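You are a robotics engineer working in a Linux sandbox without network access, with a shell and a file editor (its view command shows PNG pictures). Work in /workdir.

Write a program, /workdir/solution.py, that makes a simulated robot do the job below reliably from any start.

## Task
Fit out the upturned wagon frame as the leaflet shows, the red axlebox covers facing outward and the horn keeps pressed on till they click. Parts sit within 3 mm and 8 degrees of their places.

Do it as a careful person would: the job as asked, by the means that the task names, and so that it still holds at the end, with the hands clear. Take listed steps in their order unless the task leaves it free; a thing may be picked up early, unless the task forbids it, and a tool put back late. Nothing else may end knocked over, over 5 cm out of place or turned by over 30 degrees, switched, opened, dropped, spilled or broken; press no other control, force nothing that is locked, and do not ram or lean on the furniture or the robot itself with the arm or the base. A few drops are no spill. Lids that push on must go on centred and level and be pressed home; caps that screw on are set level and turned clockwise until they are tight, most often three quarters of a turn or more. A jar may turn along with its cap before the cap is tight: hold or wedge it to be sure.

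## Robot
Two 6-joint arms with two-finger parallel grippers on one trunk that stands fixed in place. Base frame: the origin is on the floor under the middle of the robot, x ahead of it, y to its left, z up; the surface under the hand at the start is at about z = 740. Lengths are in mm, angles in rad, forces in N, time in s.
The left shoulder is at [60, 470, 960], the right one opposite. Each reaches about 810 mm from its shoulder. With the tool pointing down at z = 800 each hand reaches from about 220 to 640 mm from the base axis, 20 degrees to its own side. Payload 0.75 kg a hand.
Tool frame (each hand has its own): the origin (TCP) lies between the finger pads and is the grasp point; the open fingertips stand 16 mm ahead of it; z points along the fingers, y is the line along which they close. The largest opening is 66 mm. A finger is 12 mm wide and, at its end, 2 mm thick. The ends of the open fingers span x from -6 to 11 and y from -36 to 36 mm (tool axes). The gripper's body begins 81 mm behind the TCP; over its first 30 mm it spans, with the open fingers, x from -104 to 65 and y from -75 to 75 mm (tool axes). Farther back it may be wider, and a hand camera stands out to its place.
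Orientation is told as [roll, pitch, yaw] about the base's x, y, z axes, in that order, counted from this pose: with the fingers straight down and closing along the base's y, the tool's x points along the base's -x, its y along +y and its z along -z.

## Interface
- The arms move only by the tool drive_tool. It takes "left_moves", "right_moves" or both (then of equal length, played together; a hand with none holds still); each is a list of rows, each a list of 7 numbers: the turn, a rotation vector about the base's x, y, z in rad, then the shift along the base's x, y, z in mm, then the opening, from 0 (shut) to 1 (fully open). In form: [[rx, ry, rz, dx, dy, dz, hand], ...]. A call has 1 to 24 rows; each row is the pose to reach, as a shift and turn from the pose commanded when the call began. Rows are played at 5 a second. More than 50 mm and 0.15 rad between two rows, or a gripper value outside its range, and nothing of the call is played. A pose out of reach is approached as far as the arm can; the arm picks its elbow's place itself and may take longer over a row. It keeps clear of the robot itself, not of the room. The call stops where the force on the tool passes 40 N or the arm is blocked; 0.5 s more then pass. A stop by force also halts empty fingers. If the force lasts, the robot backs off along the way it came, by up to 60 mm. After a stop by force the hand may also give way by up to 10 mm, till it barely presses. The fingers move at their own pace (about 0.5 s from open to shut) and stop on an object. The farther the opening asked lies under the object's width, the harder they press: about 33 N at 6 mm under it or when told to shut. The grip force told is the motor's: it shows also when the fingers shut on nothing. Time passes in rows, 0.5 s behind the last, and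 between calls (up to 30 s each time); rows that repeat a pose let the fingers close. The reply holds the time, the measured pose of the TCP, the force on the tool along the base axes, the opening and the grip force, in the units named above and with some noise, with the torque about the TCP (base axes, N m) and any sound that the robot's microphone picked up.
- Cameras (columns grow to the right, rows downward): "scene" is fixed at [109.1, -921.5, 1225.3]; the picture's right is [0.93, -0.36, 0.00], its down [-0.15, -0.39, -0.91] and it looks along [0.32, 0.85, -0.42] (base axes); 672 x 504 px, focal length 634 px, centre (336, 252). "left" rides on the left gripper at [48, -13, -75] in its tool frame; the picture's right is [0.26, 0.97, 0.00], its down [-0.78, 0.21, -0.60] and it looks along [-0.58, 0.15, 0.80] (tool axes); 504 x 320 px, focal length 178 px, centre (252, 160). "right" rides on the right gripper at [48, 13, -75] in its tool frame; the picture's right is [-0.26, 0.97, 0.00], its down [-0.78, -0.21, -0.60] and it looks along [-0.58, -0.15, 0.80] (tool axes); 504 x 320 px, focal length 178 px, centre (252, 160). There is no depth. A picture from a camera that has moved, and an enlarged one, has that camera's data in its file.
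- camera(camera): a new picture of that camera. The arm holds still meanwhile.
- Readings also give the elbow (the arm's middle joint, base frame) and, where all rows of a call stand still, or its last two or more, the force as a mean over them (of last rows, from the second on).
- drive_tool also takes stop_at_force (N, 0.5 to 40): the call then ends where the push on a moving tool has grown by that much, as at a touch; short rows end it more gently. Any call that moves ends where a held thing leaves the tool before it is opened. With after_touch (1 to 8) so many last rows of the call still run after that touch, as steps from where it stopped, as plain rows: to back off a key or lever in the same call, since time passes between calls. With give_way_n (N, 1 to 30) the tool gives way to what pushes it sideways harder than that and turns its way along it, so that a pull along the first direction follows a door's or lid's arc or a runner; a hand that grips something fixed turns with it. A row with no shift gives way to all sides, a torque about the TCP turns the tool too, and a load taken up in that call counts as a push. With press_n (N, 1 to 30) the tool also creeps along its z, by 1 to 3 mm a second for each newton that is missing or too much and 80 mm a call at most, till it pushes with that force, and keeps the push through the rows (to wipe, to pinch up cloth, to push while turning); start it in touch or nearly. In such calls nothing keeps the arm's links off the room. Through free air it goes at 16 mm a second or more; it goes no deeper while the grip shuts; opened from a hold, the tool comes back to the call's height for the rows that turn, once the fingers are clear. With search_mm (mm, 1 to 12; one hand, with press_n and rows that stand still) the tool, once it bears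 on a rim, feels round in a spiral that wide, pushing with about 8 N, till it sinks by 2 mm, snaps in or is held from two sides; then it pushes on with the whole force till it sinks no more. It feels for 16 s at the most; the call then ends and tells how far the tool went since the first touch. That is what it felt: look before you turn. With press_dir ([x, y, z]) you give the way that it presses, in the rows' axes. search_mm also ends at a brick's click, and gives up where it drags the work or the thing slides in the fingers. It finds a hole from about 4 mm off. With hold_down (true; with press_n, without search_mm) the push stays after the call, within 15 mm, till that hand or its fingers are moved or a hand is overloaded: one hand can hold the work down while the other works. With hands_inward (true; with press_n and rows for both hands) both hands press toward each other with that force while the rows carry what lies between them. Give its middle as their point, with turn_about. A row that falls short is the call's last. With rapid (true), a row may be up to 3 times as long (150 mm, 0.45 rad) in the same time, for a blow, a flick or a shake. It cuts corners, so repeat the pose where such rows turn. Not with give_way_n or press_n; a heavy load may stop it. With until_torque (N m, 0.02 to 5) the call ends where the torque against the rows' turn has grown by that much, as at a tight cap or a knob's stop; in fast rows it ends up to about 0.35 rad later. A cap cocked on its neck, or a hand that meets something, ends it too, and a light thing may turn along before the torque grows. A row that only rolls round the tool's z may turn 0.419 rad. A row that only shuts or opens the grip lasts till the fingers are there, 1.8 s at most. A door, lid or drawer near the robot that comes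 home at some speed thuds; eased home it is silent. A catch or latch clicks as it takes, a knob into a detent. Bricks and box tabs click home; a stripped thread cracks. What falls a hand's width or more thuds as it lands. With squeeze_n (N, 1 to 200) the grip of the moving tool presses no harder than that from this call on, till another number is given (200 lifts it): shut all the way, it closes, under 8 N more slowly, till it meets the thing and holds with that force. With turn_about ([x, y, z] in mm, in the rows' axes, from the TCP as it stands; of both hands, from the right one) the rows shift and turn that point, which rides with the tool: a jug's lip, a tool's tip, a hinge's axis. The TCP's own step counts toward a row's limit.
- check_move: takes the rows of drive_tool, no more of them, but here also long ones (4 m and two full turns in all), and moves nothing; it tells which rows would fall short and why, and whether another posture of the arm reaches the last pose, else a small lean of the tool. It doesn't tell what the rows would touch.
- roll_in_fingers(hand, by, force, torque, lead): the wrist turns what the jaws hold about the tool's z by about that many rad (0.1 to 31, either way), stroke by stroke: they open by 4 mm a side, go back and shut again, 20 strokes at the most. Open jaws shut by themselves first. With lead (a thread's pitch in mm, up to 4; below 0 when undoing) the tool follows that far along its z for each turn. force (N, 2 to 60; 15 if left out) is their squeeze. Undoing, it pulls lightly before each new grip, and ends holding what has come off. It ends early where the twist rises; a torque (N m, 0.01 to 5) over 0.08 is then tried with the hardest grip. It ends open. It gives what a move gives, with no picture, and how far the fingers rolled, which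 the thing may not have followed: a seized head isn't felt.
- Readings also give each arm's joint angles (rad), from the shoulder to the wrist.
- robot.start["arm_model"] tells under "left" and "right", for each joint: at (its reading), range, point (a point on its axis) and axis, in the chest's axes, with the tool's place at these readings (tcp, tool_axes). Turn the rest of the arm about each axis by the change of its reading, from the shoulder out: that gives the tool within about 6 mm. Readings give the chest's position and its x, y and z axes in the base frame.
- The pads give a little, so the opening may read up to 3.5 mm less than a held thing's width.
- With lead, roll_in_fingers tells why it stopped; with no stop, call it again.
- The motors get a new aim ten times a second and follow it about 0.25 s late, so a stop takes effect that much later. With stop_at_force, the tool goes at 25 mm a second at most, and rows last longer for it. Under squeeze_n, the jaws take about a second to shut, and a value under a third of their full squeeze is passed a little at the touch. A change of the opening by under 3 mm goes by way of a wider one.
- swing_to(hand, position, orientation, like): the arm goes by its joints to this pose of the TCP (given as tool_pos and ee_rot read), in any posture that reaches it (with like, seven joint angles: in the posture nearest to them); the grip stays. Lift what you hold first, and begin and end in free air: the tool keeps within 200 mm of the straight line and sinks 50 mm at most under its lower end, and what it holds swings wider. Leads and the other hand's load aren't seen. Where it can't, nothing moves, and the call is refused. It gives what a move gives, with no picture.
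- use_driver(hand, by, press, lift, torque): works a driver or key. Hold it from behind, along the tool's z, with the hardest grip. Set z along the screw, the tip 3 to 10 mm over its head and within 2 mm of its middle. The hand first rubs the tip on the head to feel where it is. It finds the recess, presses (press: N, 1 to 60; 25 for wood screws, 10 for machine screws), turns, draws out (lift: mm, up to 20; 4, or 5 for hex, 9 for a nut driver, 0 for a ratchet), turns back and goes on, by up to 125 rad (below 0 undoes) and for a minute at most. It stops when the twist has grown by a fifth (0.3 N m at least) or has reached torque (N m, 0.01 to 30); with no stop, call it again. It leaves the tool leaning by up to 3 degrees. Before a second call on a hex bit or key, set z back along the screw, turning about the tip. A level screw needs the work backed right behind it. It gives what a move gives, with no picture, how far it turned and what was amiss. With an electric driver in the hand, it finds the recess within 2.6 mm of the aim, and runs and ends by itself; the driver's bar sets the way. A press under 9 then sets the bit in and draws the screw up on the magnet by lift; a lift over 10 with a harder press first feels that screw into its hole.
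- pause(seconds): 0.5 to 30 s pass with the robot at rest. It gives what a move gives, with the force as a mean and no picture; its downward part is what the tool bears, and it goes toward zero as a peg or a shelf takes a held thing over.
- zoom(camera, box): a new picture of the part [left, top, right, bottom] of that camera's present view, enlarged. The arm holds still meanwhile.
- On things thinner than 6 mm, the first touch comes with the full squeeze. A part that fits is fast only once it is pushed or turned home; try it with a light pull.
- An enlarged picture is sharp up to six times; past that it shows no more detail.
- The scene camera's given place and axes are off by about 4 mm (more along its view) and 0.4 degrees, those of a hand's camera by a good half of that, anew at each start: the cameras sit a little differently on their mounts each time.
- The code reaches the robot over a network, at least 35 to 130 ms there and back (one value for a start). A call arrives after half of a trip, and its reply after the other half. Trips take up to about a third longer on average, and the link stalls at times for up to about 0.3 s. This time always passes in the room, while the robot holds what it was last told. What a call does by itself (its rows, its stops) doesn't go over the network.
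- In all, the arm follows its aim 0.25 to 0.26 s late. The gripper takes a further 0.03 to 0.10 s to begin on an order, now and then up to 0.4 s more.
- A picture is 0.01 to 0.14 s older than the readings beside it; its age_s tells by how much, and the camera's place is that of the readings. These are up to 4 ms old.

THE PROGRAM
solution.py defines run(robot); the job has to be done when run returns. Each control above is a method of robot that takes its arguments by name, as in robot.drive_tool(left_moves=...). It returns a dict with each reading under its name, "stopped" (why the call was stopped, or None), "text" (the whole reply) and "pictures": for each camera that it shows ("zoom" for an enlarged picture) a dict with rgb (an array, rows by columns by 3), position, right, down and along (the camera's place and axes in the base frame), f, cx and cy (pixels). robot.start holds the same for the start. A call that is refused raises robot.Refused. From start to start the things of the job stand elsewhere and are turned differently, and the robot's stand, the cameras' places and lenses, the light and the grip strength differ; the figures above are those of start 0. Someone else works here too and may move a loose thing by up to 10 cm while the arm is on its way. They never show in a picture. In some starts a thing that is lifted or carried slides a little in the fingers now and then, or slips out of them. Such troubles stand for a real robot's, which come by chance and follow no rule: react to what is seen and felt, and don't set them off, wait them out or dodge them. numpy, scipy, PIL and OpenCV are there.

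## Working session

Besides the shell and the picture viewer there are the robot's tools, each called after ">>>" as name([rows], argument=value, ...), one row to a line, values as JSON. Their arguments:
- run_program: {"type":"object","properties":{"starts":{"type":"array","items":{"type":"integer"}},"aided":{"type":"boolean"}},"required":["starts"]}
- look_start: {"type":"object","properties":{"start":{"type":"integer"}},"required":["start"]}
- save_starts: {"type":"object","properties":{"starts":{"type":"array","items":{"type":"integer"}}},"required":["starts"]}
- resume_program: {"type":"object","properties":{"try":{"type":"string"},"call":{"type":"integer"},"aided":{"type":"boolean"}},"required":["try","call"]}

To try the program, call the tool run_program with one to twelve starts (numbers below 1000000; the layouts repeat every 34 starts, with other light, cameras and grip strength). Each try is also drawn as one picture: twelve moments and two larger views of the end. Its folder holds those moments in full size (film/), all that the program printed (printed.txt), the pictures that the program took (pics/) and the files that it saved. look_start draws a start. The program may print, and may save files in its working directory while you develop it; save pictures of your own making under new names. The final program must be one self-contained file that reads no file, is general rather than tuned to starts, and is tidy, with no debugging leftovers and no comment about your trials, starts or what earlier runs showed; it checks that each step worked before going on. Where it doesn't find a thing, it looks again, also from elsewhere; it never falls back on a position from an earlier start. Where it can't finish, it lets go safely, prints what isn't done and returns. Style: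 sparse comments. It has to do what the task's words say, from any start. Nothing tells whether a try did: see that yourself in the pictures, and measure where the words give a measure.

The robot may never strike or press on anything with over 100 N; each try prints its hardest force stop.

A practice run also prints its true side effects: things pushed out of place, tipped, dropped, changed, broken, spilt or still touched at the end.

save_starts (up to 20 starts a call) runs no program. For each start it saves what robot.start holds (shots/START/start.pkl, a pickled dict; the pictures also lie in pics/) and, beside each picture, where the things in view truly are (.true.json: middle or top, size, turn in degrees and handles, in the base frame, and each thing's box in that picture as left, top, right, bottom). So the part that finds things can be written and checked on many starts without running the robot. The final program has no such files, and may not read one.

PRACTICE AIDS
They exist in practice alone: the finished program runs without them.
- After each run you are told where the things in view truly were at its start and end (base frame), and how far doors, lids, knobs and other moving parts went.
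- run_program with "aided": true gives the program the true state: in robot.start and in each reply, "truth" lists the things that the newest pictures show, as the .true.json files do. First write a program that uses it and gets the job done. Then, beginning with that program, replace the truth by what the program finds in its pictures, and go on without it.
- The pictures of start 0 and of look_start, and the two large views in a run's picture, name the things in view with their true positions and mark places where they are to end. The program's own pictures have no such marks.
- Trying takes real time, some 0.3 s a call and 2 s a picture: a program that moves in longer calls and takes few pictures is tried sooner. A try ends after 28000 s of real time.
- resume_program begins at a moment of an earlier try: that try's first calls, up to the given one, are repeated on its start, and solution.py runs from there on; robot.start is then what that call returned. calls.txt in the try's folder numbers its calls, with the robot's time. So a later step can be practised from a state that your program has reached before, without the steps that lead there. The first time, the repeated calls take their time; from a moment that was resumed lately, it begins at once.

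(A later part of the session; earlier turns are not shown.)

```bash
cd /workdir; cat src/j_handler.py src/k_fitter.py
```

```text
# ---------------------------------------------------------------- handling parts

def sits(kind, T, place):
    miss = step_to(T, matched(kind, T, place))
    return miss[:3] @ way_in(kind, place) < 2 and norm(miss[:3]) < 2.8 and norm(miss[3:]) < 7 * DEG


class Handler(Scout):
    """Picks parts up, fits them and sets them down."""

    def reach_for(self, arm, goal, way):
        for _ in range(3):
            if arm.glide(shifted(goal, -14 * way), way, 10) < 1.5:
                break
        for left in (7, 2.5, 0.2):
            arm.creep(shifted(goal, -left * way), way)

    def pick(self, plan):
        arm, part, bench = plan.arm, plan.part, self.bench
        away = unit(Z - plan.pick.T[:3, 1] * plan.pick.T[2, 1])
        self.go(arm, shifted(plan.pick.T, 32 * away + part.bias * Z), OPEN)
        view = arm.look_at(part.middle, SPANS[part.kind])
        found = refit(part.kind, shifted(part.T, part.bias * Z), [view], bench.wagon() + bench.loose(part), belief((2, 2, 0.5), 1))
        trace("before pick", part.kind, found.score, step_to(part.T, found.T)[:3], part.bias)
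        bench.parts.remove(part)
        bench.hints.append((part.kind, part.T))
        if found.score < 0.45 or norm(found.T[:3, 3] - part.middle) > 6:
            raise Trouble(f"the {part.kind} has been moved")
        arm.jaws(plan.pick.opening)
        goal = shifted(plan.pick.T, found.T[:3, 3] - part.middle)
        self.reach_for(arm, goal, -away)
        trace("at pick", step_to(goal, arm.T)[:3], step_to(goal, arm.T)[3:] / DEG)
        off = (goal - arm.T)[:3, 3] @ arm.T[:3, :3] * [1, 0, 1]
        arm.jaws(0, 3)
        trace("width", arm.width, plan.grip.width, arm.reply[arm.name + "_gripper_force"])
        if not -5 < arm.width - plan.grip.width < 4:
            raise Trouble(f"the fingers missed the {part.kind}")
        arm.load = Part(part.kind, shifted(inv(plan.grip.T), off))
        self.lift(arm)
        if arm.width < plan.grip.width - 5:
            raise Trouble(f"the {part.kind} has slipped")
        bench.hints.pop()
        self.check_load(arm)

    def lift(self, arm, height=40):
        """Raises the hand; a buffer that sticks in its hole is drawn out first."""
        if arm.load and arm.load.kind == "buffer":
            T = arm.T @ arm.load.T
            for place in self.bench.frame @ PLACES["buffer"]:
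                if norm((T - place)[:3, 3]) < 20 and angle(T[:3, 2], place[:3, 2]) < 25 * DEG:
                    arm.line(shifted(arm.T, 28 * place[:3, 2]), 4)
        goal = shifted(arm.T, height * Z)
        arm.line(goal if arm.reaches(goal) else arm.drawn_in(goal), 10)

    def let_go(self, arm, opening):
        arm.jaws(opening)
        arm.load = None
        self.lift(arm, 45)

    def check_load(self, arm, view=None):
        """Measures how the part sits in the fingers."""
        load = arm.load
        view = view or arm.look_at(at(arm.T, load.middle), SPANS[load.kind])
        T = arm.T @ load.T
        found = refit(load.kind, T, [view], self.bench.wagon(), belief((1.5, 0.4, 1), (1.5, 4, 1.5), arm.T[:3, :3]))
        step = step_to(load.T, inv(arm.T) @ found.T)
        trace("in hand", found.score, step[:3], step[3:] / DEG)
        if found.score > 0.4:
            load.T = inv(arm.T) @ found.T
        return found.score > 0.4

    def check_frame(self, arm, views, more=()):
        """The frame as this arm sees it now."""
        bench = self.bench
        blockers = [(*thing, 0.5) for thing in [*bench.wagon()[1:], *bench.loose(), *more]]
        blockers += [(arm.load.shape, arm.T @ arm.load.T, 1.5)] if arm.load else []
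        prior = belief((4, 4, 1.5), (0.3, 0.3, 2))
        best = Fit(bench.frame)
        for start in [bench.frame, *scatter(np.array([bench.frame] * 10), (5, 5, 0), (0, 0, 1.5))]:
            found = fit(FRAME, start, views[:1], blockers, prior, (8, 5, 3), gap=5)
            found = fit(FRAME, found.T, views, blockers, prior, (4, 2), anchor=start, gap=5)
            best = max(best, found, key=lambda f: f.score)
            if best.score > 0.66:
                break
        step = step_to(bench.frame, best.T)
        trace("frame", best.score, step[:3], step[3:] / DEG)
        if best.score < 0.55:
            raise Trouble("the frame has been moved")
        bench.frame = on_table(*best.T[:2, 3], heading(best.T[:, 0]))
        return best.T

    def find_frame(self, arm):
        """Looks for the frame from above, near where it was and then farther around."""
        bench = self.bench
        for distance, turn, mm in ((260, 0, 15), (360, 40, 70), (400, -30, 150)):
            self.face(arm, bench.frame[:3, 3] + 30 * Z, distance, turn * arm.side, 15)
            found = spot_frame([arm.look()], scatter(np.array([bench.frame] * 40 * mm), (mm, mm, 0), (0, 0, 4 + mm / 5)))
            trace("find frame", found.score, found.count, step_to(bench.frame, found.T)[:3], step_to(bench.frame, found.T)[3:] / DEG)
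            if found.score > 0.55 and found.count > 300:
                bench.frame = on_table(*found.T[:2, 3], heading(found.T[:, 0] * (found.T[:, 0] @ bench.frame[:, 0])))
                return
        raise Trouble("the wagon frame is not to be seen")

    def aim(self, arm, place, planned):
        """The tool's pose that puts its load in the place, from new pictures."""
        load = arm.load
        between = (at(arm.T, load.middle) + at(self.bench.frame, place[:3, 3])) / 2
        views = [arm.look(), arm.look_at(between, SPANS[load.kind] + 15)]
        frame = self.check_frame(arm, views)
        if not self.check_load(arm, views[1]):
            raise Trouble(f"the {load.kind} is not seen in the fingers")
        return matched(load.kind, planned @ load.T, frame @ place) @ inv(load.T)

    def line_up(self, arm, place, planned, way):
        """Brings the load to the mouth of its place. Gives the tool's final pose."""
        kind = arm.load.kind
        goal, mouth = self.aim(arm, place, planned), ENTRY[kind] + 2
        for attempt in range(5):
            for _ in range(3):
                if arm.glide(shifted(goal, -mouth * way), way, HOVER[kind] - mouth) < 0.9 + 0.15 * attempt:
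                    break
            goal = self.aim(arm, place, arm.T)
            miss = step_to(arm.T @ arm.load.T, goal @ arm.load.T)
            trace("lined up", miss[:3] @ self.bench.frame[:3, :3], miss[3:] @ self.bench.frame[:3, :3] / DEG)
            if norm(np.cross(miss[:3], way)) < 1.1 + 0.15 * attempt and norm(miss[3:]) < (2.5 + 0.5 * attempt) * DEG:
                return goal
        raise Trouble(f"the {kind} can't be lined up")

    def press(self, arm, goal, way, most, at_end=3.0):
        """Creeps on till the tool is past the goal or is held back by so many newtons. Tells whether something clicked."""
        start = left = (goal - arm.T)[:3, 3] @ way
        softness, sent, lag, click = arm.softness(way)[1], 0, 0, False
        while not click and left > -0.5 * at_end and lag < softness * (most if left > 1.2 else at_end):
            if lag > 2.5:
                more = min(3, 4 / softness)
                arm.shove(way, more)
                sent += more * softness
                if left > 2 and most > at_end:
                    arm.rock()
                    goal = shifted(arm.T, way * ((goal - arm.T)[:3, 3] @ way))
            else:
                sent += max(arm.creep(shifted(goal, at_end * way), way, 0.5, 3), 0.5)
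            left = (goal - arm.T)[:3, 3] @ way
            sent = max(sent, start - left)
            lag, click = sent - start + left, "snap" in arm.reply.get("heard", "")
            trace("press", (arm.T - goal)[:3, 3] @ self.bench.frame[:3, :3], lag / softness, -arm.force @ way, arm.reply.get("heard", ""))
        if lag > 3:
            arm.shove(way, (1 - lag) / softness)
        return click

    def insert(self, arm, place, stand):
        kind, goal = arm.load.kind, stand.T
        way = way_in(kind, self.bench.frame @ place)
        self.go(arm, shifted(goal, -HOVER[kind] * way + 10 * (1 + way[2]) * Z))
        for _ in range(4):
            goal = self.line_up(arm, place, goal, way)
            if self.press(arm, goal, way, PUSH[kind], PUSH[kind] if kind == "keep" else 3):
                break
            left = (self.aim(arm, place, arm.T) - arm.T)[:3] @ arm.load.T[:, 3]
            trace("seated", left @ self.bench.frame[:3, :3])
            if left @ way < 2:
                break
            arm.line(shifted(arm.T, (left @ way - ENTRY[kind] - 10) * way), 4)
        else:
            raise Trouble(f"the {kind} doesn't go in")
        self.let_go(arm, stand.opening)

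    def set_down(self, arm, stand):
        load = arm.load
        self.go(arm, shifted(stand.T, 30 * Z))
        height = 6 if self.check_load(arm) else 22
        goal = matched(load.kind, stand.T @ load.T, stand.place) @ inv(load.T)
        arm.glide(shifted(goal, height * Z), -Z, 20)
        self.press(arm, goal, -Z, 4, 4)
        self.bench.hints.append((load.kind, arm.T @ load.T))
        self.let_go(arm, stand.opening)

    def tow(self, end, path):
        """Draws the frame along by a headstock."""
        bench, grips = self.bench, TOW_GRIPS[end]
        options = []
        for arm in self.arms:
            costs = np.max([arm.strain(frame @ grips) for frame in path], 0)
            rolls = np.array([[arm.joints(frame @ grip)[5] for frame in path[[0, -1]]] for grip in grips])
            costs[(abs(rolls).max(1) > 2.7) | (np.ptp(rolls, axis=1) > 2.5)] = np.inf
            options.append((best_stand(arm, path[0] @ grips, costs, np.full(len(grips), 14), bench.things(), 25), arm))
        stand, arm = min(options, key=lambda option: option[0].cost)
        if stand.T is None:
            raise Trouble("the frame can't be gripped")
        grip = inv(path[0]) @ stand.T
        self.go(arm, shifted(stand.T, 42 * Z), stand.opening)
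        frame = self.check_frame(arm, [arm.look()])
        arm.glide(shifted(frame @ grip, 20 * Z), -Z, 16)
        for left in (10, 3, 0):
            arm.creep(shifted(frame @ grip, left * Z), -Z)
        arm.jaws(0, 3)
        if not 9 < arm.width < 16:
            raise Trouble("the fingers missed the frame")
        tools = [shifted(T @ grip, (frame @ grip - stand.T)[:3, 3] + 3 * Z) for T in path[1:]]
        arm.follow([arm.joints(T) - arm.offsets for T in tools])
        for _ in range(2):
            trace("towed", (tools[-1] - arm.T)[:3, 3], arm.force, arm.width)
            arm.nudge(np.clip((tools[-1] - arm.T)[:3, 3] * [1, 1, 0], -12, 12))
        trace("towed", (tools[-1] - arm.T)[:3, 3], arm.force, arm.width)
        arm.follow([arm.q])
        bench.frame = path[-1]
        self.let_go(arm, stand.opening)
        self.find_frame(arm)
# ---------------------------------------------------------------- the job

class Fitter(Handler):
    """Works through the leaflet, one step at a time."""

    def __init__(self, robot):
        super().__init__(robot)
        self.berth, self.tows, self.regrips, self.searches, self.attempts = None, 0, 0, 0, Counter()
        self.surveyed = self.upset = self.doubt = False

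    def owner(self, kind):
        return self.arms[kind not in ("buffer", "wheelset")]

    def undone(self):
        return [(kind, i) for kind in ORDER for i in range(len(PLACES[kind])) if (kind, i) not in self.bench.fitted]

    def verify(self, kind, index, arm=None):
        """Notes whether a part is seen to sit in its place, starting with the arm that is above it."""
        bench, place, views = self.bench, PLACES[kind][index], []
        bench.fitted.discard((kind, index))
        point = at(bench.frame, place[:3, 3])
        for attempt in range(3):
            if attempt or not arm:
                arm = arm or self.nearest(point)
                self.go(arm, self.viewpoint(arm, point, 125 + 0.4 * SPANS[kind], views), OPEN)
            whole = arm.look()
            views.append(arm.look_at(point, SPANS[kind] + 5))
            frame = self.check_frame(arm, [whole, views[-1]], [(SHAPES[kind], bench.frame @ place)])
            prior = belief(0.6 + 2 * abs(way_in(kind, place)), 3, frame[:3, :3])
            found = refit(kind, frame @ place, views[-1:], bench.wagon(frame), prior)
            miss = step_to(found.T, matched(kind, found.T, frame @ place))
            trace("verify", kind, index, found.score, miss[:3] @ frame[:3, :3], miss[3:] / DEG)
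            if found.score > 0.5 and sits(kind, found.T, frame @ place):
                return bench.fitted.add((kind, index))
        if found.score > 0.6:
            bench.parts.append(Part(kind, found.T))
        else:
            bench.hints.append((kind, found.T))
        raise Trouble(f"a {kind} doesn't sit in its place")

    def plan_aside(self, part, index, frames):
        """A move that stands the part upright where its arm can take it well."""
        goals, penalties = set_down_poses(self.bench, part, self.owner(part.kind), index, frames)
        return min((plan_move(arm, part, goals, self.bench, penalties, limit=40) for arm in self.arms), key=lambda plan: plan.cost)

    def awkwardness(self, kind):
        """For each open place of a kind, how hard it is to reach."""
        return {i: effort(self.bench.frame[None], self.owner(kind), kind, i)[0] + 3 * max(self.attempts[kind, i] - 1, 0)
                for other, i in self.undone() if other == kind}

    def arrange(self):
        """Takes a step toward having the frame where the arms reach all of it. Tells whether one was needed."""
        bench, current = self.bench, self.undone()[0][0]
        early, stuck = current == "buffer", min(self.awkwardness(current).values()) > 6
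        if not stuck and self.berth and self.berth[0] == early and abs(at(self.berth[1] - bench.frame, FOOTPRINT)).max() < 15:
            return False
        now, later = 3 if stuck else 0.7, 0.05 if early else 0.3
        jobs = {(self.owner(kind), kind, i): now if kind == current else later for kind, i in self.undone()}
        urge = 2 * max(0, *(self.attempts[job] - 1 for job in self.undone()))
        tows = plan_tow(bench, self.arms, jobs, urge) if self.tows < 12 else []
        if not tows:
            self.berth = early, bench.frame
            return False
        whole = np.vstack([path for _, path in tows])
        for part in in_the_way(bench, whole):
            plan = self.plan_aside(part, 0, whole)
            trace("aside", part.kind, part.middle, plan.cost)
            if plan.arm:
                self.pick(plan)
                self.set_down(plan.arm, plan.put)
                self.follow_hints()
        self.tows += 1
        trace("tow", len(tows), tows[0][0], tows[0][1][-1][:3, 3], heading(tows[0][1][-1][:, 0]) / DEG)
        self.tow(*tows[0])
        self.attempts.clear()
        return True

    def fit_next(self):
        bench, kind = self.bench, self.undone()[0][0]
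        awkward = self.awkwardness(kind)
        index = max(awkward, key=lambda i: awkward[i] if awkward[i] < 6 else -awkward[i])
        place, parts = bench.frame @ PLACES[kind][index], [part for part in bench.parts if part.kind == kind]
        whims = self.attempts[kind, index] * RANDOM.uniform(0, 2, len(SYMMETRIES[kind]))
        plan = min((plan_move(arm, part, place @ SYMMETRIES[kind], bench, whims, 1.5, 25, -(HOVER[kind] + 8) * way_in(kind, place))
                    for part in parts for arm in self.arms), key=lambda plan: plan.cost)
        trace("plan", kind, index, plan.cost, plan.arm and plan.arm.name, plan.arm and plan.part.middle,
              plan.arm and np.array([angle(stand.T[:3, 2], -Z) / DEG for stand in (plan.pick, plan.put)]))
        excess = plan.cost - 1.5 * min(awkward[index], 6) - 2
        if excess > 1:
            aside = min((self.plan_aside(part, index, bench.frame[None]) for part in parts), key=lambda plan: plan.cost)
            trace("regrasp", aside.cost, aside.arm and aside.part.middle, aside.arm and aside.put.T[:3, 3])
            if aside.cost < excess and self.regrips < (2 if plan.arm else 4):
                self.regrips += 1
                self.pick(aside)
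                return self.set_down(aside.arm, aside.put)
        if not plan.arm:
            raise Trouble(f"no way to bring a {kind} to its place")
        self.regrips = 0
        self.pick(plan)
        self.attempts[kind, index] += 1
        self.insert(plan.arm, PLACES[kind][index], plan.put)
        plan.arm.jaws(OPEN)
        self.verify(kind, index, plan.arm)

    def follow_hints(self):
        while self.bench.hints:
            kind, T = self.bench.hints.pop()
            self.inspect((kind,), T)

    def audit(self):
        """Looks again at the fitted parts that nothing holds down."""
        fitted = self.bench.fitted
        covers = {"spring": lambda i: ("axlebox", i), "axlebox": lambda i: ("wheelset", i // 2)}
        for kind, i in sorted(fitted, key=lambda job: at(self.bench.frame, PLACES[job[0]][job[1]][:3, 3])[1]):
            if kind not in covers or covers[kind](i) not in fitted:
                self.verify(kind, i)
        self.doubt = False

    def recover(self):
        """Gets the hand up and empty, and finds the frame again."""
        arm, bench = self.busy, self.bench
        arm.rest()
        if arm.load and arm.width < 4:
            bench.hints.append((arm.load.kind, arm.T @ arm.load.T))
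            arm.load = None
        if not arm.load and arm.opening < arm.width + 1:
            arm.jaws(arm.width + 10)
        if arm.T[2, 3] < TABLE + 130:
            self.lift(arm, min(TABLE + 140 - arm.T[2, 3], 80))
        if self.surveyed:
            self.find_frame(arm)
        if arm.load:
            self.get_rid(arm)
        self.upset = False

    def get_rid(self, arm):
        """Sets the load down wherever its present grip allows."""
        bench, load = self.bench, Part(arm.load.kind, arm.T @ arm.load.T)
        goals, costs = set_down_poses(bench, load, self.owner(load.kind), 0, bench.frame[None])
        tools = (goals[:, None] @ SYMMETRIES[load.kind][::4] @ inv(arm.load.T)).reshape(-1, 4, 4)
        costs = np.repeat(costs, len(tools) // len(goals)) + arm.strain(tools)
        for drop in (0, 2, 5, 10):
            stand = best_stand(arm, pose(drop * Z) @ tools, costs, np.full(len(tools), arm.width + 1), bench.things(), costs.min() + 6)
            if stand.T is not None:
                stand.place = stand.T @ arm.load.T
                return self.set_down(arm, stand)
        raise Trouble(f"the {load.kind} can't be set down")

    def step(self):
        bench = self.bench
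        if self.upset:
            self.recover()
        elif not self.surveyed:
            self.bench = Bench()
            self.survey(self.arms[::-1], self.calibrate())
            self.surveyed = True
        elif bench.hints:
            self.follow_hints()
        elif self.doubt:
            self.audit()
        elif any(bench.missing(kind) > 0 for kind in ORDER) and self.searches < 2:
            self.searches += 1
            self.survey(self.arms[::-1], vary=1.0)
        elif not any(part.kind == self.undone()[0][0] for part in bench.parts):
            self.searches = 1
            raise Trouble(f"a {self.undone()[0][0]} is not to be found")
        elif not self.arrange():
            self.fit_next()
            self.doubt = not self.undone()

    def knock_off(self, arm):
        """Leaves the hand empty and out of the way."""
        for _ in range(3):
            try:
                if arm.load:
                    self.get_rid(arm)
                return self.park(arm)
            except (Trouble, self.robot.Refused):
                with suppress(Trouble, self.robot.Refused):
                    if arm.T[2, 3] < TABLE + 90:
                        self.let_go(arm, arm.width + 10)

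    def work(self):
        troubles = Counter()
        while (self.undone() or self.doubt or self.upset) and troubles[self.surveyed, len(self.undone())] < 10:
            try:
                self.step()
            except (Trouble, self.robot.Refused) as trouble:
                trace("TROUBLE", trouble)
                troubles[self.surveyed, len(self.undone())] += 1
                self.upset, self.searches = True, min(self.searches, 1)
                self.doubt |= not self.busy.synced and self.busy.width > 4
        for arm in sorted(self.arms, key=lambda arm: arm is not self.busy):
            self.knock_off(arm)
        left = Counter(kind for kind, _ in self.undone())
        print("Not fitted: " + ", ".join(f"{count} x {kind}" for kind, count in left.items()) if left else "All parts are fitted.")
```

```bash
cd /workdir; cat exp/log.py exp/full.py build.py tools/off.py tools/sub.py tools/t.sh tools/pm2.py tools/call.py; ls tools runs
```

```text
import pickle, time, traceback
np.set_printoptions(precision=2,suppress=True,linewidth=170)
LOG=[]
class Logged:
    def __init__(s,robot):
        s.r=robot; s.start=robot.start; s.Refused=robot.Refused; s.n=0; s.last=dict(robot.start); s.truth=robot.start.get('truth')
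        LOG.append(dict(n=0,name='start',args={},rep={k:v for k,v in robot.start.items() if k!='pictures'}))
    def __getattr__(s,name):
        def call(**a):
            t=time.time(); s.n+=1
            r=getattr(s.r,name)(**a)
            if 'left_tool_pos' in r or 'right_tool_pos' in r: s.last={**s.last,**r}
            if r.get('truth'): s.truth=r['truth']
            LOG.append(dict(n=s.n,name=name,args=a,dt=time.time()-t,rep={k:v for k,v in r.items() if k!='pictures'},last={k:v for k,v in s.last.items() if k not in('pictures','arm_model','truth','text')},pics={c:{k:v for k,v in p.items() if k!='rgb'} for c,p in r.get('pictures',{}).items()}))
            return r
        return call
def run(robot):
    try: main(Logged(robot))
    finally: pickle.dump(LOG,open('log.pkl','wb'))
_look=Arm.look
def look(self,*a,**k):
    v=_look(self,*a,**k)
    LOG[-1].update(arm=self.name,q=v.q,cam=v.T,tool=self.T,width=self.width,gains=self.gains,tag=TAG[0],stack=[f.name for f in traceback.extract_stack()[-5:-1]])
    return v
Arm.look=look
TAG=[None]
R_=[None]
def trace(*a):
    r=R_[0]; f=lambda x:'%.2f'%x if isinstance(x,(float,np.floating)) else '['+' '.join('%.1f'%y for y in x)+']' if isinstance(x,np.ndarray) else str(x)
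    s='%d %.0fs '%(r.n,r.last['time_s'])+' '.join(map(f,a))
    open('trace.txt','a').write(s+'\n')
    if LOUD[0]: print(s)
LOUD=[False]
def run(robot):
    R_[0]=Logged(robot)
    try: main(R_[0])
    finally: pickle.dump(LOG,open('log.pkl','wb')); print('cpu %.0f'%time.process_time())
def save(J,name):
    B=J.bench
    pickle.dump(dict(n=J.robot.n,own={k:v for k,v in J.__dict__.items() if k not in('robot','arms','bench','busy','start0')},busy=J.arms.index(J.busy),start=getattr(J,'start0',J.robot.start),arms=[{k:(v if k!='load' else v and (v.kind,v.T)) for k,v in A.__dict__.items() if k not in('robot','reply')} for A in J.arms],
        bench={**B.__dict__,'parts':[{k:v for k,v in p.__dict__.items() if k!='shape'} for p in B.parts]}),open(name+'.pkl','wb'))
    trace('saved',name)
def restore(cls,r,fn):
    S=pickle.load(open('/workdir/runs/'+fn+'.pkl','rb')); now=r.start; r.start=S['start']; J=cls(r); J.start0=S['start']; r.n=S['n']
    for A,d in zip(J.arms,S['arms']):
        A.__dict__.update(d); A.load=A.load and Part(*A.load)
    J.__dict__.update(S.get('own',dict(surveyed=True))); J.busy=J.arms[S.get('busy',1)]; J.bench.__dict__.update(S['bench']); P=[]
    for d in J.bench.parts: P.append(Part(d['kind'],d['T'])); P[-1].__dict__.update(d)
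    J.bench.parts=P
    return J
def tr(r,name):
    t=r.truth; t=t['things'] if isinstance(t,dict) else t
    F=[x for x in t if x['name']=='wagon frame'][0]; T=on_table(*F['centre'][:2],F['yaw']*DEG)
    print('  TRUE',F['centre'],F['yaw'],[(at(inv(T),x['centre']).round(1).tolist(),x['tilt'],x['foot_top_z']) for x in t if name in x['name'] and norm(at(inv(T),x['centre']))<170])
heard=lambda A:[(k,v) for k,v in A.reply.items() if k not in('text','truth','pictures','stopped','time_s') and not k.startswith(('left','right','chest'))] or ''
def choose(J,A,kind):
    B=J.bench
    i=min(range(len(PLACES[kind])),key=lambda i:norm((B.frame@PLACES[kind][i])[:3,3]-A.shoulder)); place=PLACES[kind][i]
    plans=[plan_move(A,p,B.frame@place@SYMMETRIES[kind],B) for p in B.parts if p.kind==kind]; plan=min(plans,key=lambda p:p.cost)
    print(kind,np.round([p.cost for p in plans],1),'tilts %.0f %.0f'%(angle(plan.pick.T[:3,2],-Z)/DEG,angle(plan.put.T[:3,2],-Z)/DEG))
    return i,place,plan
_step=Fitter.step
def step(J):
    if J.surveyed: save(J,'S%d'%J.robot.n)
    _step(J)
Fitter.step=step
def report(r):
    T=open('trace.txt').read().splitlines()
    print('; '.join(l.replace('TROUBLE ','')[:70] for l in T if 'TROUBLE' in l)[:700])
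def main(r):
    J=restore(Fitter,r,RESUME) if RESUME else Fitter(r)
    if not RESUME: J.start0={**r.start,'pictures':{k:{**p,'rgb':np.zeros_like(p['rgb'])[:,:,:1].repeat(3,2)} for k,p in r.start['pictures'].items() if k!='scene'}}
    try: J.work()
    finally: report(r)
RESUME=None
import sys,glob
src=[open(f).read().rstrip()+'\n' for f in sorted(glob.glob('/workdir/src/*.py'))]
src+=[open(f).read() for f in sys.argv[1:]]
open('/workdir/solution.py','w').write('\n\n'.join(src))
exec(open('/workdir/tools/dev.py').read())
def trace(*a): print(*a)
class R0: pass
def load(fn,cls=None):
    S=pickle.load(open('/workdir/runs/'+fn+'.pkl','rb')); r=R0(); r.start=S['start']; J=(cls or Fitter)(r)
    for A,d in zip(J.arms,S['arms']):
        A.__dict__.update(d); A.load=A.load and Part(*A.load)
    J.__dict__.update(S.get('own',dict(surveyed=True))); J.busy=J.arms[S.get('busy',1)]; J.bench.__dict__.update(S['bench']); P=[]
    for d in J.bench.parts: P.append(Part(d['kind'],d['T'])); P[-1].__dict__.update(d)
    J.bench.parts=P
    return J
def plan_view(B,frames=(),marks=(),txt=''):
    s=2.4; im=np.full((int(700/s),int(1300/s),3),40,np.uint8); px=lambda p:(int((650-p[1])/s),int((880-p[0])/s))
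    xs=np.arange(880,180,-s)[:im.shape[0]];ys=np.arange(650,-650,-s)[:im.shape[1]]
    G=np.stack([*np.meshgrid(xs,ys,indexing='ij')],-1); im[B.inside(G)>0]=(60,90,60)
    poly=lambda P,c:cv2.polylines(im,[cv2.convexHull(np.array([px(p) for p in P]))],True,c)
    for y in(470,-470): cv2.circle(im,px((60,y)),int(540/s),(120,120,120),1)
    for sh,T in B.fixtures(): poly(at(T,sh.hull),(150,200,220))
    for k,F in enumerate([B.frame,*frames]): poly(at(F,rim(125,78)),[(0,0,255),(0,255,255),(255,255,0),(255,0,255)][k%4])
    for p in B.parts: poly(at(p.T,p.shape.hull),{'spring':(255,150,0),'axlebox':(0,165,255)}.get(p.kind,(255,255,255)))
    for m in marks: cv2.circle(im,px(m),7,(0,0,255),1)
    cv2.putText(im,txt,(4,16),0,.5,(255,255,255),1); return im
def states(run): return sorted(int(os.path.basename(f)[1:-4]) for f in glob.glob(f'/workdir/runs/{run}/S*.pkl'))
def lines(run,key): return [(int(l.split()[0]),l.strip()) for l in open(f'/workdir/runs/{run}/trace.txt') if key in l]
_L={}
def getlog(run):
    if run not in _L:
        L=pickle.load(open(f'/workdir/runs/{run}/log.pkl','rb')); E=[l for l in L if l['name'] in('camera','zoom')]
        F=[f for f in sorted(glob.glob(f'/workdir/runs/{run}/pics/*.png'),key=lambda f:int(os.path.basename(f).split('_')[0])) if not os.path.basename(f).startswith('000_')]
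        for e,f in zip(E,F[len(F)-len(E):]): e['file']=f
        _L[run]={l['n']:l for l in L}
    return _L[run]
def getview(run,n):
    e=getlog(run)[n]; p=dict(list(e['pics'].values())[0]); p['rgb']=cv2.imread(e['file'])[:,:,::-1].copy()
    v=View(p,e['cam'],fingers_at(e['tool'],e['width']),e['gains']); v.tool=e['tool']; v.source=p; v.q=e['q']; return v
def sub(f,*pairs):
    f=f if '/' in f else '/workdir/src/'+f; s=open(f).read()
    for a,b in pairs:
        assert a in s,(f,a); s=s.replace(a,b)
    open(f,'w').write(s)
def between(f,a,b,new):
    f=f if '/' in f else '/workdir/src/'+f; s=open(f).read(); i=s.index(a); j=s.index(b,i+1) if b else len(s)
    open(f,'w').write(s[:i]+new+s[j:])
#!/bin/bash
# t.sh RUN a b : trace lines for calls a..b
awk -v a=$2 -v b=$3 '$1>=a && $1<=b {$2=""; print}' /workdir/runs/$1/trace.txt | cut -c1-${4:-120}
# pm2.py cols RUN:n,n RUN:n ...
exec(open('/workdir/tools/dev.py').read())
ims=[]
for a in sys.argv[2:]:
    run,ns=a.split(':'); L=pickle.load(open(f'/workdir/runs/{run}/log.pkl','rb')); E=[l['n'] for l in L if l['name'] in('camera','zoom')]
    F=[f for f in sorted(glob.glob(f'/workdir/runs/{run}/pics/*.png'),key=lambda f:int(os.path.basename(f).split('_')[0])) if not os.path.basename(f).startswith('000_')]
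    for n in map(int,ns.split(',')):
        im=(255*(cv2.imread(F[E.index(n)])/255)**.8).astype(np.uint8); cv2.putText(im,run[9:]+':'+str(n),(4,14),0,.5,(255,255,255),1,cv2.LINE_AA); ims.append(im)
grid('a.png',ims,int(sys.argv[1]))
# call.py RUN a b : calls with joints
import pickle,sys,numpy as np
np.set_printoptions(precision=2,suppress=True,linewidth=170)
L=pickle.load(open(f'/workdir/runs/{sys.argv[1]}/log.pkl','rb'))
for l in L:
    if int(sys.argv[2])<=l['n']<=int(sys.argv[3]):
        a=l['args']; arm='left' if 'left_moves' in a or a.get('hand')=='left' else 'right'; r=l['rep']
        rows=a.get(arm+'_moves')
        print(l['n'],l['name'],arm if rows else '',len(rows) if rows else '',np.array(rows[-1]) if rows else '',r.get(arm+'_tool_pos') if rows else '',r.get(arm+'_joint angles') if rows else '',r.get(arm+'_ft_force') if rows else '',r.get(arm+'_gripper_width') if rows else '',r.get('heard',''))
        if len(sys.argv)>4 and (r.get('stopped') or any('reach' in k for k in r)):
            print([ (k,v) for k,v in r.items() if 'reach' in k or k=='stopped']); print(np.array(rows))
runs:
002_start0
003_start0
004_start2
004_start5
004_start8
005_start13
005_start8
006_start1
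006_start6
007_start10
007_start13
008_start5
009_start6
010_start6
011_start6
012_start5
013_start5
014_start6
015_start10
016_start10
017_start0
017_start1
017_start10
017_start14
017_start15
017_start2
017_start3
017_start4
017_start5
017_start7
017_start8
017_start9
018_start0
018_start10
018_start15
018_start2
018_start8
019_start0
019_start15
019_start9
020_start9
021_start9
022_start9
023_start9
024_start9
025_start9
026_start9
027_start9
028_start9
029_start0
029_start15
029_start4
029_start9
030_start4
031_start0
031_start10
031_start15
031_start4
031_start8
031_start9

tools:
b1.py
b2.py
cal1.py
cal2.py
cal3.py
cal4.py
cal5.py
call.py
cmds.py
dev.py
kin.py
kp.py
layouts.py
loc1.py
loc2.py
m2.py
m3.py
m4.py
m_fing.py
m_frame.py
m_parts.py
mkB.py
mont.py
off.py
plot.py
pm.py
pm2.py
ps.py
steps.py
sub.py
t.sh
ws1.py
```

```bash
cd /workdir; for s in 0 4 9 10 15; do echo == $s; grep -E "TROUBLE" runs/031_start$s/trace.txt | cut -c1-90 | head -30; done; cat tools/dev.py
```

```text
== 0
817 1113s TROUBLE something holds the right hand back
868 1190s TROUBLE something holds the right hand back
921 1272s TROUBLE something holds the right hand back
971 1340s TROUBLE the spring is not seen in the fingers
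1020 1413s TROUBLE something holds the right hand back
1065 1479s TROUBLE something holds the right hand back
1159 1601s TROUBLE the spring is not seen in the fingers
1312 1811s TROUBLE something holds the right hand back
1374 1898s TROUBLE the spring is not seen in the fingers
1441 1982s TROUBLE the spring is not seen in the fingers
1480 2040s TROUBLE the spring is not seen in the fingers
1522 2102s TROUBLE the spring is not seen in the fingers
1592 2191s TROUBLE the spring is not seen in the fingers
1685 2323s TROUBLE the spring is not seen in the fingers
1757 2431s TROUBLE the spring is not seen in the fingers
2470 3322s TROUBLE the keep doesn't go in
2606 3473s TROUBLE the keep doesn't go in
== 4
704 953s TROUBLE something holds the right hand back
815 1101s TROUBLE the spring is not seen in the fingers
884 1196s TROUBLE the spring is not seen in the fingers
924 1254s TROUBLE the spring is not seen in the fingers
969 1321s TROUBLE something holds the right hand back
1060 1442s TROUBLE the spring is not seen in the fingers
1261 1727s TROUBLE the spring can't be lined up
1313 1798s TROUBLE the spring is not seen in the fingers
1362 1874s TROUBLE right arm: stopped in row 4 (right hand): the force on the tool passed 
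1530 2116s TROUBLE the spring is not seen in the fingers
1584 2201s TROUBLE something holds the right hand back
1645 2279s TROUBLE the spring is not seen in the fingers
1712 2370s TROUBLE the spring is not seen in the fingers
1796 2485s TROUBLE the spring is not seen in the fingers
1995 2755s TROUBLE the spring can't be lined up
2081 2869s TROUBLE the spring is not seen in the fingers
== 9
346 435s TROUBLE the frame can't be gripped
837 1103s TROUBLE something holds the right hand back
992 1306s TROUBLE something holds the right hand back
1095 1445s TROUBLE the spring is not seen in the fingers
1161 1539s TROUBLE the spring is not seen in the fingers
1359 1810s TROUBLE the spring can't be lined up
1801 2355s TROUBLE the wheelset can't be lined up
1803 2359s TROUBLE left arm: stopped in row 5 (left hand): the force on the tool passed it
1806 2363s TROUBLE left arm: stopped in row 7 (left hand): the force on the tool passed it
1815 2377s TROUBLE the wagon frame is not to be seen
1822 2387s TROUBLE the wagon frame is not to be seen
1829 2397s TROUBLE the wagon frame is not to be seen
1836 2408s TROUBLE the wagon frame is not to be seen
1843 2417s TROUBLE the wagon frame is not to be seen
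1850 2427s TROUBLE the wagon frame is not to be seen
1857 2438s TROUBLE the wagon frame is not to be seen
== 10
760 1047s TROUBLE something holds the right hand back
829 1148s TROUBLE something holds the right hand back
942 1296s TROUBLE the spring is not seen in the fingers
990 1365s TROUBLE right arm: stopped in row 3 (right hand): the force on the tool passed i
1069 1472s TROUBLE the spring is not seen in the fingers
1140 1570s TROUBLE the spring is not seen in the fingers
1219 1687s TROUBLE the spring is not seen in the fingers
1273 1771s TROUBLE the spring is not seen in the fingers
1327 1853s TROUBLE something holds the right hand back
1386 1930s TROUBLE the spring is not seen in the fingers
1467 2051s TROUBLE the spring is not seen in the fingers
1513 2119s TROUBLE something holds the right hand back
== 15
833 1052s TROUBLE the cylinder doesn't go in
838 1063s TROUBLE the cylinder can't be set down
841 1068s TROUBLE the cylinder can't be set down
844 1072s TROUBLE the cylinder can't be set down
847 1076s TROUBLE the cylinder can't be set down
850 1080s TROUBLE the cylinder can't be set down
853 1085s TROUBLE the cylinder can't be set down
856 1089s TROUBLE the cylinder can't be set down
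859 1094s TROUBLE the cylinder can't be set down
862 1098s TROUBLE the cylinder can't be set down
import sys,glob,json,pickle,os,time
import numpy as np,cv2
np.set_printoptions(precision=2,suppress=True,linewidth=170)
sys.path.insert(0,'/workdir/tools')
for _f in sorted(glob.glob('/workdir/src/*.py')): exec(compile(open(_f).read(),_f,'exec'))
def loadpic(fn):
    d=json.load(open(fn[:-4]+'.json')); d['rgb']=cv2.imread(fn)[:,:,::-1].copy(); return d
def draw(view,items,blockers=(),sc=2,txt='',gain=1.0):
    im=cv2.resize(np.clip(255*(view.rgb/255)**(1/gain),0,255).astype(np.uint8)[:,:,::-1],None,fx=sc,fy=sc,interpolation=cv2.INTER_CUBIC)
    for k,(shape,T) in enumerate(items):
        P,n=visible_edges(shape,T,view,blockers,4/sc)
        for u in view.project(at(T,P)):
            x,y=np.round((u+.5)*sc-.5).astype(int); im[y,x]=[(0,255,255),(255,255,0),(255,0,255)][k%3]
    cv2.putText(im,txt,(4,14),0,.5,(255,255,255),1,cv2.LINE_AA)
    return im
def grid(fn,ims,n=2):
    ims=list(ims);h=max(i.shape[0] for i in ims);w=max(i.shape[1] for i in ims)
    M=np.zeros((h*((len(ims)+n-1)//n),w*n,3),np.uint8)
    for k,i in enumerate(ims): M[k//n*h:k//n*h+i.shape[0],k%n*w:k%n*w+i.shape[1]]=i if i.ndim==3 else i[...,None]
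    cv2.imwrite(fn if '/' in fn else '/workdir/tmp/'+fn,M)
def runpics(run):
    """log entries that took a picture, with the picture"""
    L=pickle.load(open(f'/workdir/runs/{run}/log.pkl','rb'))
    E=[l for l in L if l['name'] in('camera','zoom')]
    F=[f for f in sorted(glob.glob(f'/workdir/runs/{run}/pics/*.png'),key=lambda f:int(os.path.basename(f).split('_')[0])) if not os.path.basename(f).startswith('000_')]
    assert len(E)==len(F),(len(E),len(F))
    for l,f in zip(E,F):
        l['file']=f; p=list(l['pics'].values())[0]; p['rgb']=cv2.imread(f)[:,:,::-1].copy(); l['pic']=p
    return L,E
def bundle(make,par,free,obs,iters=4,reach=3,verbose=True):
    """make(par)->(solids,loops); obs: dicts views,T,blockers,prior. Fits shape parameters and poses."""
    par=dict(par)
    for it in range(iters):
        sol,loops=make(par); sh=Shape(sol,loops,par.get('_sp',.5))
        V=np.vstack([np.asarray(s[0],float) for s in sol]+[l[0] for l in loops])
        own=np.concatenate([np.full(len(s[0]),k) for k,s in enumerate(sol)]+[np.full(len(l[0]),-1) for l in loops])
        D=[]
        for k in free:
            s2,l2=make({**par,k:par[k]+1e-3}); D.append((np.vstack([np.asarray(s[0],float) for s in s2]+[l[0] for l in l2])-V)/1e-3)
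        D=np.array(D)
        dP=np.zeros((len(sh.P),len(free),3))
        for o in np.unique(sh.owner):
            I=np.flatnonzero(sh.owner==o);K=np.flatnonzero(own==o)
            d=V[K][None]-sh.P[I][:,None]; t=(d*sh.along[I][:,None]).sum(2); on=norm(d-t[...,None]*sh.along[I][:,None],axis=2)<1e-5
            a=np.where(on&(t<0),t,-1e9).argmax(1);b=np.where(on&(t>0),t,1e9).argmin(1);r=np.arange(len(I))
            w=(t[r,b]/(t[r,b]-t[r,a]))[:,None,None]
            dP[I]=w*D[:,K[a]].transpose(1,0,2)+(1-w)*D[:,K[b]].transpose(1,0,2)
        from scipy.spatial import cKDTree
        tree=cKDTree(sh.P)
        H=np.eye(len(free))*.5;g=np.zeros(len(free));sc=[]
        for o in obs:
            o.setdefault('anchor',o['T']); pr=o.get('prior',belief(30,20))
            F=fit(sh,o['T'],o['views'],o.get('blockers',()),pr,(reach,2),anchor=o['anchor']);T=o['T']=F.T;sc.append(F.score);o['score']=F.score
            A=np.zeros((6+len(free),)*2);B=np.zeros(6+len(free));A[:6,:6]=pr;B[:6]=pr@step_to(T,o['anchor'])
            for v in o['views']:
                P,n=visible_edges(sh,T,v,o.get('blockers',()),2)
                if len(P)<4: continue
                W=at(T,P);u=v.project(W);off,wt=find_edges(v,u,n,reach)
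                w=wt*np.exp(-.5*(off/(reach/2.5))**2);w/=w.sum(1,keepdims=True)+.15
                c=(W-v.eye)@v.T[:3,:3];d=np.c_[n,-(n*c[:,:2]).sum(1)/c[:,2]]*(v.f/c[:,2:])@v.T[:3,:3].T
                J=np.c_[d,np.cross(W-T[:3,3],d),np.einsum('nk,nfk->nf',d@T[:3,:3],dP[tree.query(P)[1]])]
                A+=J.T*w.sum(1)@J;B+=J.T@(w*off).sum(1)
            S=np.linalg.solve(A[:6,:6],np.c_[A[:6,6:],B[:6]])
            H+=A[6:,6:]-A[6:,:6]@S[:,:-1];g+=B[6:]-A[6:,:6]@S[:,-1]
        d=np.linalg.solve(H,g)
        for k,x in zip(free,d): par[k]+=x
    if verbose: print('score %.3f'%np.mean(sc),' '.join('%s=%.2f'%(k,par[k]) for k in free))
    return par,Shape(*make(par),par.get('_sp',.5))
def survey(n,run='017'):
    L,E=runpics(f'{run}_start{n}'); S=pickle.load(open(f'/workdir/runs/{run}_start{n}/S.pkl','rb'))
    for s,e in zip(S,E): s['pic']=e['pic']; s['file']=e['file']; s['truth']=e['rep'].get('truth')
    return L,S
class Fake:
    def __init__(s,L,run):
        s.start=dict(L[0]['rep']); s.start['pictures']={c:loadpic(f'/workdir/runs/{run}/pics/000_{c}.png') for c in('left','right')}
def mkview(A,s):
    T=A.forward(s['q']+A.offsets); v=View(s['pic'],T@A.mount,fingers_at(T,s['width']),getattr(A,'gains',1.)); v.q=s['q']; return v
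def things(L):
    out={}
    for l in L:
        tr=l['rep'].get('truth') or []
        for t in (tr['things'] if isinstance(tr,dict) else tr): out[(t['name'],tuple(t['centre']))]=t
    return list(out.values())
PAL=dict(green=(0,140,0),wood=(140,190,220),grey=(140,140,140),white=(255,255,255),black=(60,0,60),red=(0,0,255),bronze=(0,140,255),blue=(255,100,0))
def labels(v):
    im=np.zeros(v.rgb.shape,np.uint8)
    for k,c in PAL.items(): im[v.mask(k)]=c
    im[~v.free]=25
    return im
def calibrated(n):
    C=pickle.load(open('/workdir/tmp/cal3.pkl','rb'))[n]; L,S=survey(n); R=Fake(L,f'017_start{n}'); AA={}
    for arm in('left','right'):
        A=AA[arm]=Arm(R,arm); A.offsets,A.mount,A.gains=C[arm]
    for s in S: s['v']=mkview(AA[s['arm']],s)
    return L,S,AA,C['frame']
def runviews(run):
    L,E=runpics(run)
    for e in E: e['v']=View(e['pic'],e['cam'],fingers_at(e['tool'],e['width']),e['gains'])
    return L,E
```

```bash
cd /workdir; grep -E " plan | tow |aside|regrasp" runs/031_start4/trace.txt | cut -c1-110
```

```text
188 213s aside spring [394.8 -139.6 748.8] 2.61
222 272s tow 3 1 [529.7 -42.1 740.0] 77.34
246 320s tow 1 -1 [457.5 24.2 740.0] 41.45
269 364s tow 1 1 [453.6 19.6 740.0] 44.80
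289 396s plan buffer 3 3.19 left [392.1 349.0 761.7] [1.3 36.0]
354 473s plan buffer 2 0.94 left [352.9 238.7 762.1] [7.7 14.4]
435 578s plan buffer 1 1.88 left [408.4 255.3 762.0] [1.5 30.0]
488 642s plan buffer 0 0.15 left [336.8 332.3 762.0] [1.6 12.0]
536 699s aside cylinder [350.1 -199.7 760.2] 1.50
569 751s tow 2 -1 [477.3 -20.5 740.0] 61.22
589 783s aside axlebox [495.8 -205.1 755.4] 1.82
622 831s tow 1 1 [395.5 -47.0 740.0] 88.69
643 867s plan cylinder 0 0.12 right [378.9 -579.5 756.0] [8.8 9.0]
680 916s plan spring 1 2.68 right [557.0 -384.2 758.8] [26.1 27.0]
727 985s plan spring 1 3.27 right [400.1 -319.5 758.8] [35.2 36.0]
769 1044s plan spring 0 0.22 right [538.3 -360.0 758.8] [8.5 9.0]
837 1134s plan spring 0 1.03 right [399.6 -320.3 758.8] [8.1 9.0]
908 1231s plan spring 0 0.52 right [398.2 -321.8 758.8] [7.6 9.0]
946 1285s plan spring 3 0.12 right [399.3 -320.5 758.8] [8.1 9.0]
991 1355s plan spring 3 0.78 right [398.8 -320.8 758.8] [8.1 9.0]
1031 1402s plan spring 2 1.72 right [631.1 -253.6 748.8] [25.4 27.0]
1083 1476s plan spring 2 0.12 right [400.8 -320.2 758.8] [0.4 0.0]
1285 1764s plan spring 2 0.05 right [399.2 -320.9 758.8] [1.0 0.0]
1337 1829s plan spring 2 0.94 right [399.5 -321.7 758.8] [16.7 18.0]
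1417 1953s tow 1 -1 [399.0 -45.8 740.0] 91.09
1438 1986s plan spring 0 0.17 right [399.0 -320.9 758.8] [7.9 9.0]
1479 2037s plan spring 2 inf None None None
1479 2037s regrasp 16.37 [309.8 -392.0 745.6] [403.4 -320.0 770.2]
1513 2090s plan spring 2 10.16 right [399.6 -319.2 755.6] [34.9 54.0]
1513 2090s regrasp 9.38 [399.6 -319.2 755.6] [395.1 -311.6 770.1]
1559 2158s plan spring 2 0.31 right [401.0 -318.7 758.8] [2.3 0.0]
1608 2232s plan spring 2 0.48 right [398.8 -320.9 758.8] [0.2 0.0]
1667 2313s plan spring 2 1.86 right [398.6 -320.7 758.8] [0.8 0.0]
1736 2406s tow 1 -1 [399.9 -46.3 740.0] 91.14
1757 2437s plan spring 2 0.00 right [399.3 -320.2 758.8] [0.9 0.0]
1819 2517s plan spring 2 0.46 right [399.7 -320.5 758.8] [0.8 0.0]
2020 2793s plan spring 2 0.18 right [400.0 -319.6 758.8] [1.0 0.0]
2103 2903s plan spring 2 0.13 right [399.6 -320.0 758.8] [0.5 0.0]
2145 2967s plan axlebox 1 2.78 right [322.9 -286.8 760.1] [35.6 36.0]
2202 3043s plan axlebox 0 0.14 right [362.0 -391.9 760.0] [8.9 9.0]
2248 3100s plan axlebox 3 0.14 right [460.4 -373.5 760.1] [8.8 9.0]
2292 3158s plan axlebox 2 0.00 right [499.9 -539.6 750.0] [0.2 0.0]
2335 3209s plan wheelset 1 2.39 left [517.0 368.6 781.5] [7.7 42.6]
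2410 3300s plan wheelset 0 0.23 left [532.9 273.2 781.3] [8.0 14.4]
2483 3382s plan keep 1 4.10 right [405.4 -477.8 746.1] [35.5 36.0]
2527 3442s plan keep 0 0.66 right [597.1 -429.7 756.1] [8.9 9.0]
2561 3488s plan keep 3 0.59 right [572.8 -267.9 756.2] [9.2 9.0]
2593 3526s plan keep 2 7.30 right [513.7 -455.7 746.2] [46.6 45.0]
2593 3526s regrasp 4.87 [513.7 -455.7 746.2] [512.8 -507.2 758.6]
2627 3586s plan keep 2 0.00 right [519.3 -500.3 746.1] [0.4 0.0]
```

```bash
cd /workdir; cat tools/ps.py; python tools/ps.py buffer 031_start0 031_start4 031_start9 031_start10 031_start15 | cut -c1-230
```

```text
# ps.py KIND RUN... : compact press histories
import sys,re
kind=sys.argv[1]
for run in sys.argv[2:]:
    on=False; out=[]
    for l in open(f'/workdir/runs/{run}/trace.txt'):
        w=l.replace('[',' ').replace(']',' ').split()
        if w[2]=='plan': on=w[3]==kind; cur=None
        if w[2] in('aside','TROUBLE'): on=False
        if not on: continue
        if w[2]=='lined':
            cur=[w[0]+':'] ; out.append(cur); lat=(w[4],w[5]) if kind=='buffer' else (w[3],w[4]); cur.append('(%s %s)'%lat)
        if w[2]=='press' and cur: cur.append('%.1f'%(abs(float(w[3])) if kind=='buffer' else float(w[5]))+('/%.0fN'%float(w[6]) if float(w[6])>2.5 else '')+('*' if 'snap' in l else ''))
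        if w[2]=='rock' and cur and cur[-1]!='R': cur.append('R')
        if w[2]=='seated' and cur: cur.append('S('+' '.join(w[3:6])+')')
        if w[2]=='verify' and cur: cur.append('V'+w[5]+'('+' '.join(w[6:9])+')'); cur=None
    for c in out:
        if len(c)>2: print(run[9:],*c)
0 297: (-17.5 0.7) 15.6 13.2 13.1 R 7.2 R 4.8 R 3.5 R 0.8/3N 0.6/4N S(-1.4 0.5 1.7) V0.70(-1.1 -0.1 1.7)
0 354: (-17.8 -0.4) 14.4 13.0 9.7 7.3 5.4 R 1.8 1.4/3N 0.4/4N S(-1.9 -0.5 2.1) V0.64(-1.1 0.1 1.7)
0 628: (16.0 -0.6) 12.7 12.7 R 12.6 R 3.8 2.5 R 0.1 0.1/3N 0.2/4N S(1.5 0.7 -1.4) V0.74(1.2 0.2 1.5)
0 686: (16.6 -0.7) 12.8 12.9 R 9.2 R 3.3 0.4 0.2 0.3 0.5 0.7/3N S(0.7 0.1 -0.7) V0.68(1.8 0.1 0.3)
4 325: (17.6 1.1) 14.9 13.9 14.4 R 14.0 R 5.9 R 1.2 1.0 0.9 0.8/3N S(1.1 1.2 0.2) V0.67(1.0 0.4 1.4)
4 391: (17.5 0.3) 14.8 14.4 R 13.7 R 13.4 R 3.3 R 2.3 R 2.2/3N R 1.9/4N 1.9/5N 1.4/6N 1.4/7N 1.0/7N S(0.9 0.3 -0.7) V0.76(1.5 0.1 2.1)
4 463: (-16.6 -0.4) 14.3 14.2 R 14.2 R 4.6 0.7 0.4 0.5 0.3 0.5/3N S(-0.9 -0.2 0.0) V0.69(-1.1 0.3 1.7)
4 511: (-17.3 -0.6) 14.5 13.5 13.4 R 5.1 4.9 R 0.4 0.4 0.3/3N 0.2/4N S(-1.7 0.2 1.8) V0.65(-1.0 0.0 1.5)
9 240: (-17.3 0.1) 15.5 13.0 9.5 5.5 2.5 0.7 0.6 0.2/3N S(-0.9 0.5 0.9) V0.84(-1.3 0.1 1.7)
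9 295: (-18.0 0.3) 15.2 13.2 13.0 R 7.9 R 6.0/3N R 2.4/3N R 0.1/4N S(-1.0 -0.2 0.5) V0.80(-1.4 -0.2 1.5)
9 463: (16.9 -1.4) 15.1 14.3 R 15.3 R 15.2 R 15.2/3N R 15.0/4N R 14.9/5N R 14.7/5N R 14.4/6N R 14.1/7N R 13.1/7N R 12.3/8N R 11.5/8N S(15.1 -8.6 7.0)
9 601: (17.5 -1.3) 15.0 15.4 R 15.6 R 15.5 R 15.4/3N R 15.4/4N R 0.3 0.3 0.3/3N S(1.0 0.5 1.2) V0.84(1.4 0.2 2.0)
9 673: (17.7 -0.8) 14.7 13.7 13.8 R 13.9 R 13.0/3N R 1.8 0.3 0.2/3N 0.1/4N S(0.9 0.4 0.2) V0.86(1.2 0.2 1.4)
10 265: (-16.9 0.1) 14.6 14.7 R 14.7 R 5.2 5.2 R 1.6 0.8 0.6/3N 0.5/3N S(-0.9 -0.7 -0.1) V0.84(-1.3 -0.8 1.9)
10 324: (-18.3 0.6) 15.9 13.9 13.9 R 13.2 R 5.1 R 1.0 1.1 0.9/3N S(-1.2 -0.4 -1.1) V0.84(-1.3 0.3 2.1)
10 383: (18.6 0.7) 14.1 13.5 13.4 R 13.0 R 0.6 0.6 0.6 0.5 0.5/3N S(1.3 0.2 -0.8) V0.79(1.4 -0.3 1.8)
10 436: (17.0 1.0) 14.6 13.4 13.4 R 5.7 5.7 R 0.1 0.2 0.3/3N 0.4/4N S(1.4 0.1 -0.6) V0.75(1.2 0.1 1.4)
15 365: (-18.7 0.8) 15.9 13.5 13.7 R 13.4 R 5.4 R 1.6 1.1 0.7 0.8/3N S(-0.9 -0.6 -0.2) V0.83(-1.7 -0.1 1.8)
15 418: (-17.8 -0.5) 14.8 12.9 9.7 6.4 3.5 0.4 0.3 0.3 0.1/3N S(-0.7 -0.0 -0.7) V0.71(-1.4 -0.3 0.9)
15 460: (17.5 0.9) 13.6 13.4 R 7.2 6.9 R 2.3 R 0.4 0.2 0.1/3N 0.1/4N S(0.8 -0.2 0.2) V0.83(1.2 -0.0 1.9)
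15 517: (17.4 0.5) 14.2 11.8 9.3 5.0 2.4 0.5 0.5 0.2 0.1/3N S(1.1 0.4 -0.2) V0.79(1.1 -0.3 1.7)
```

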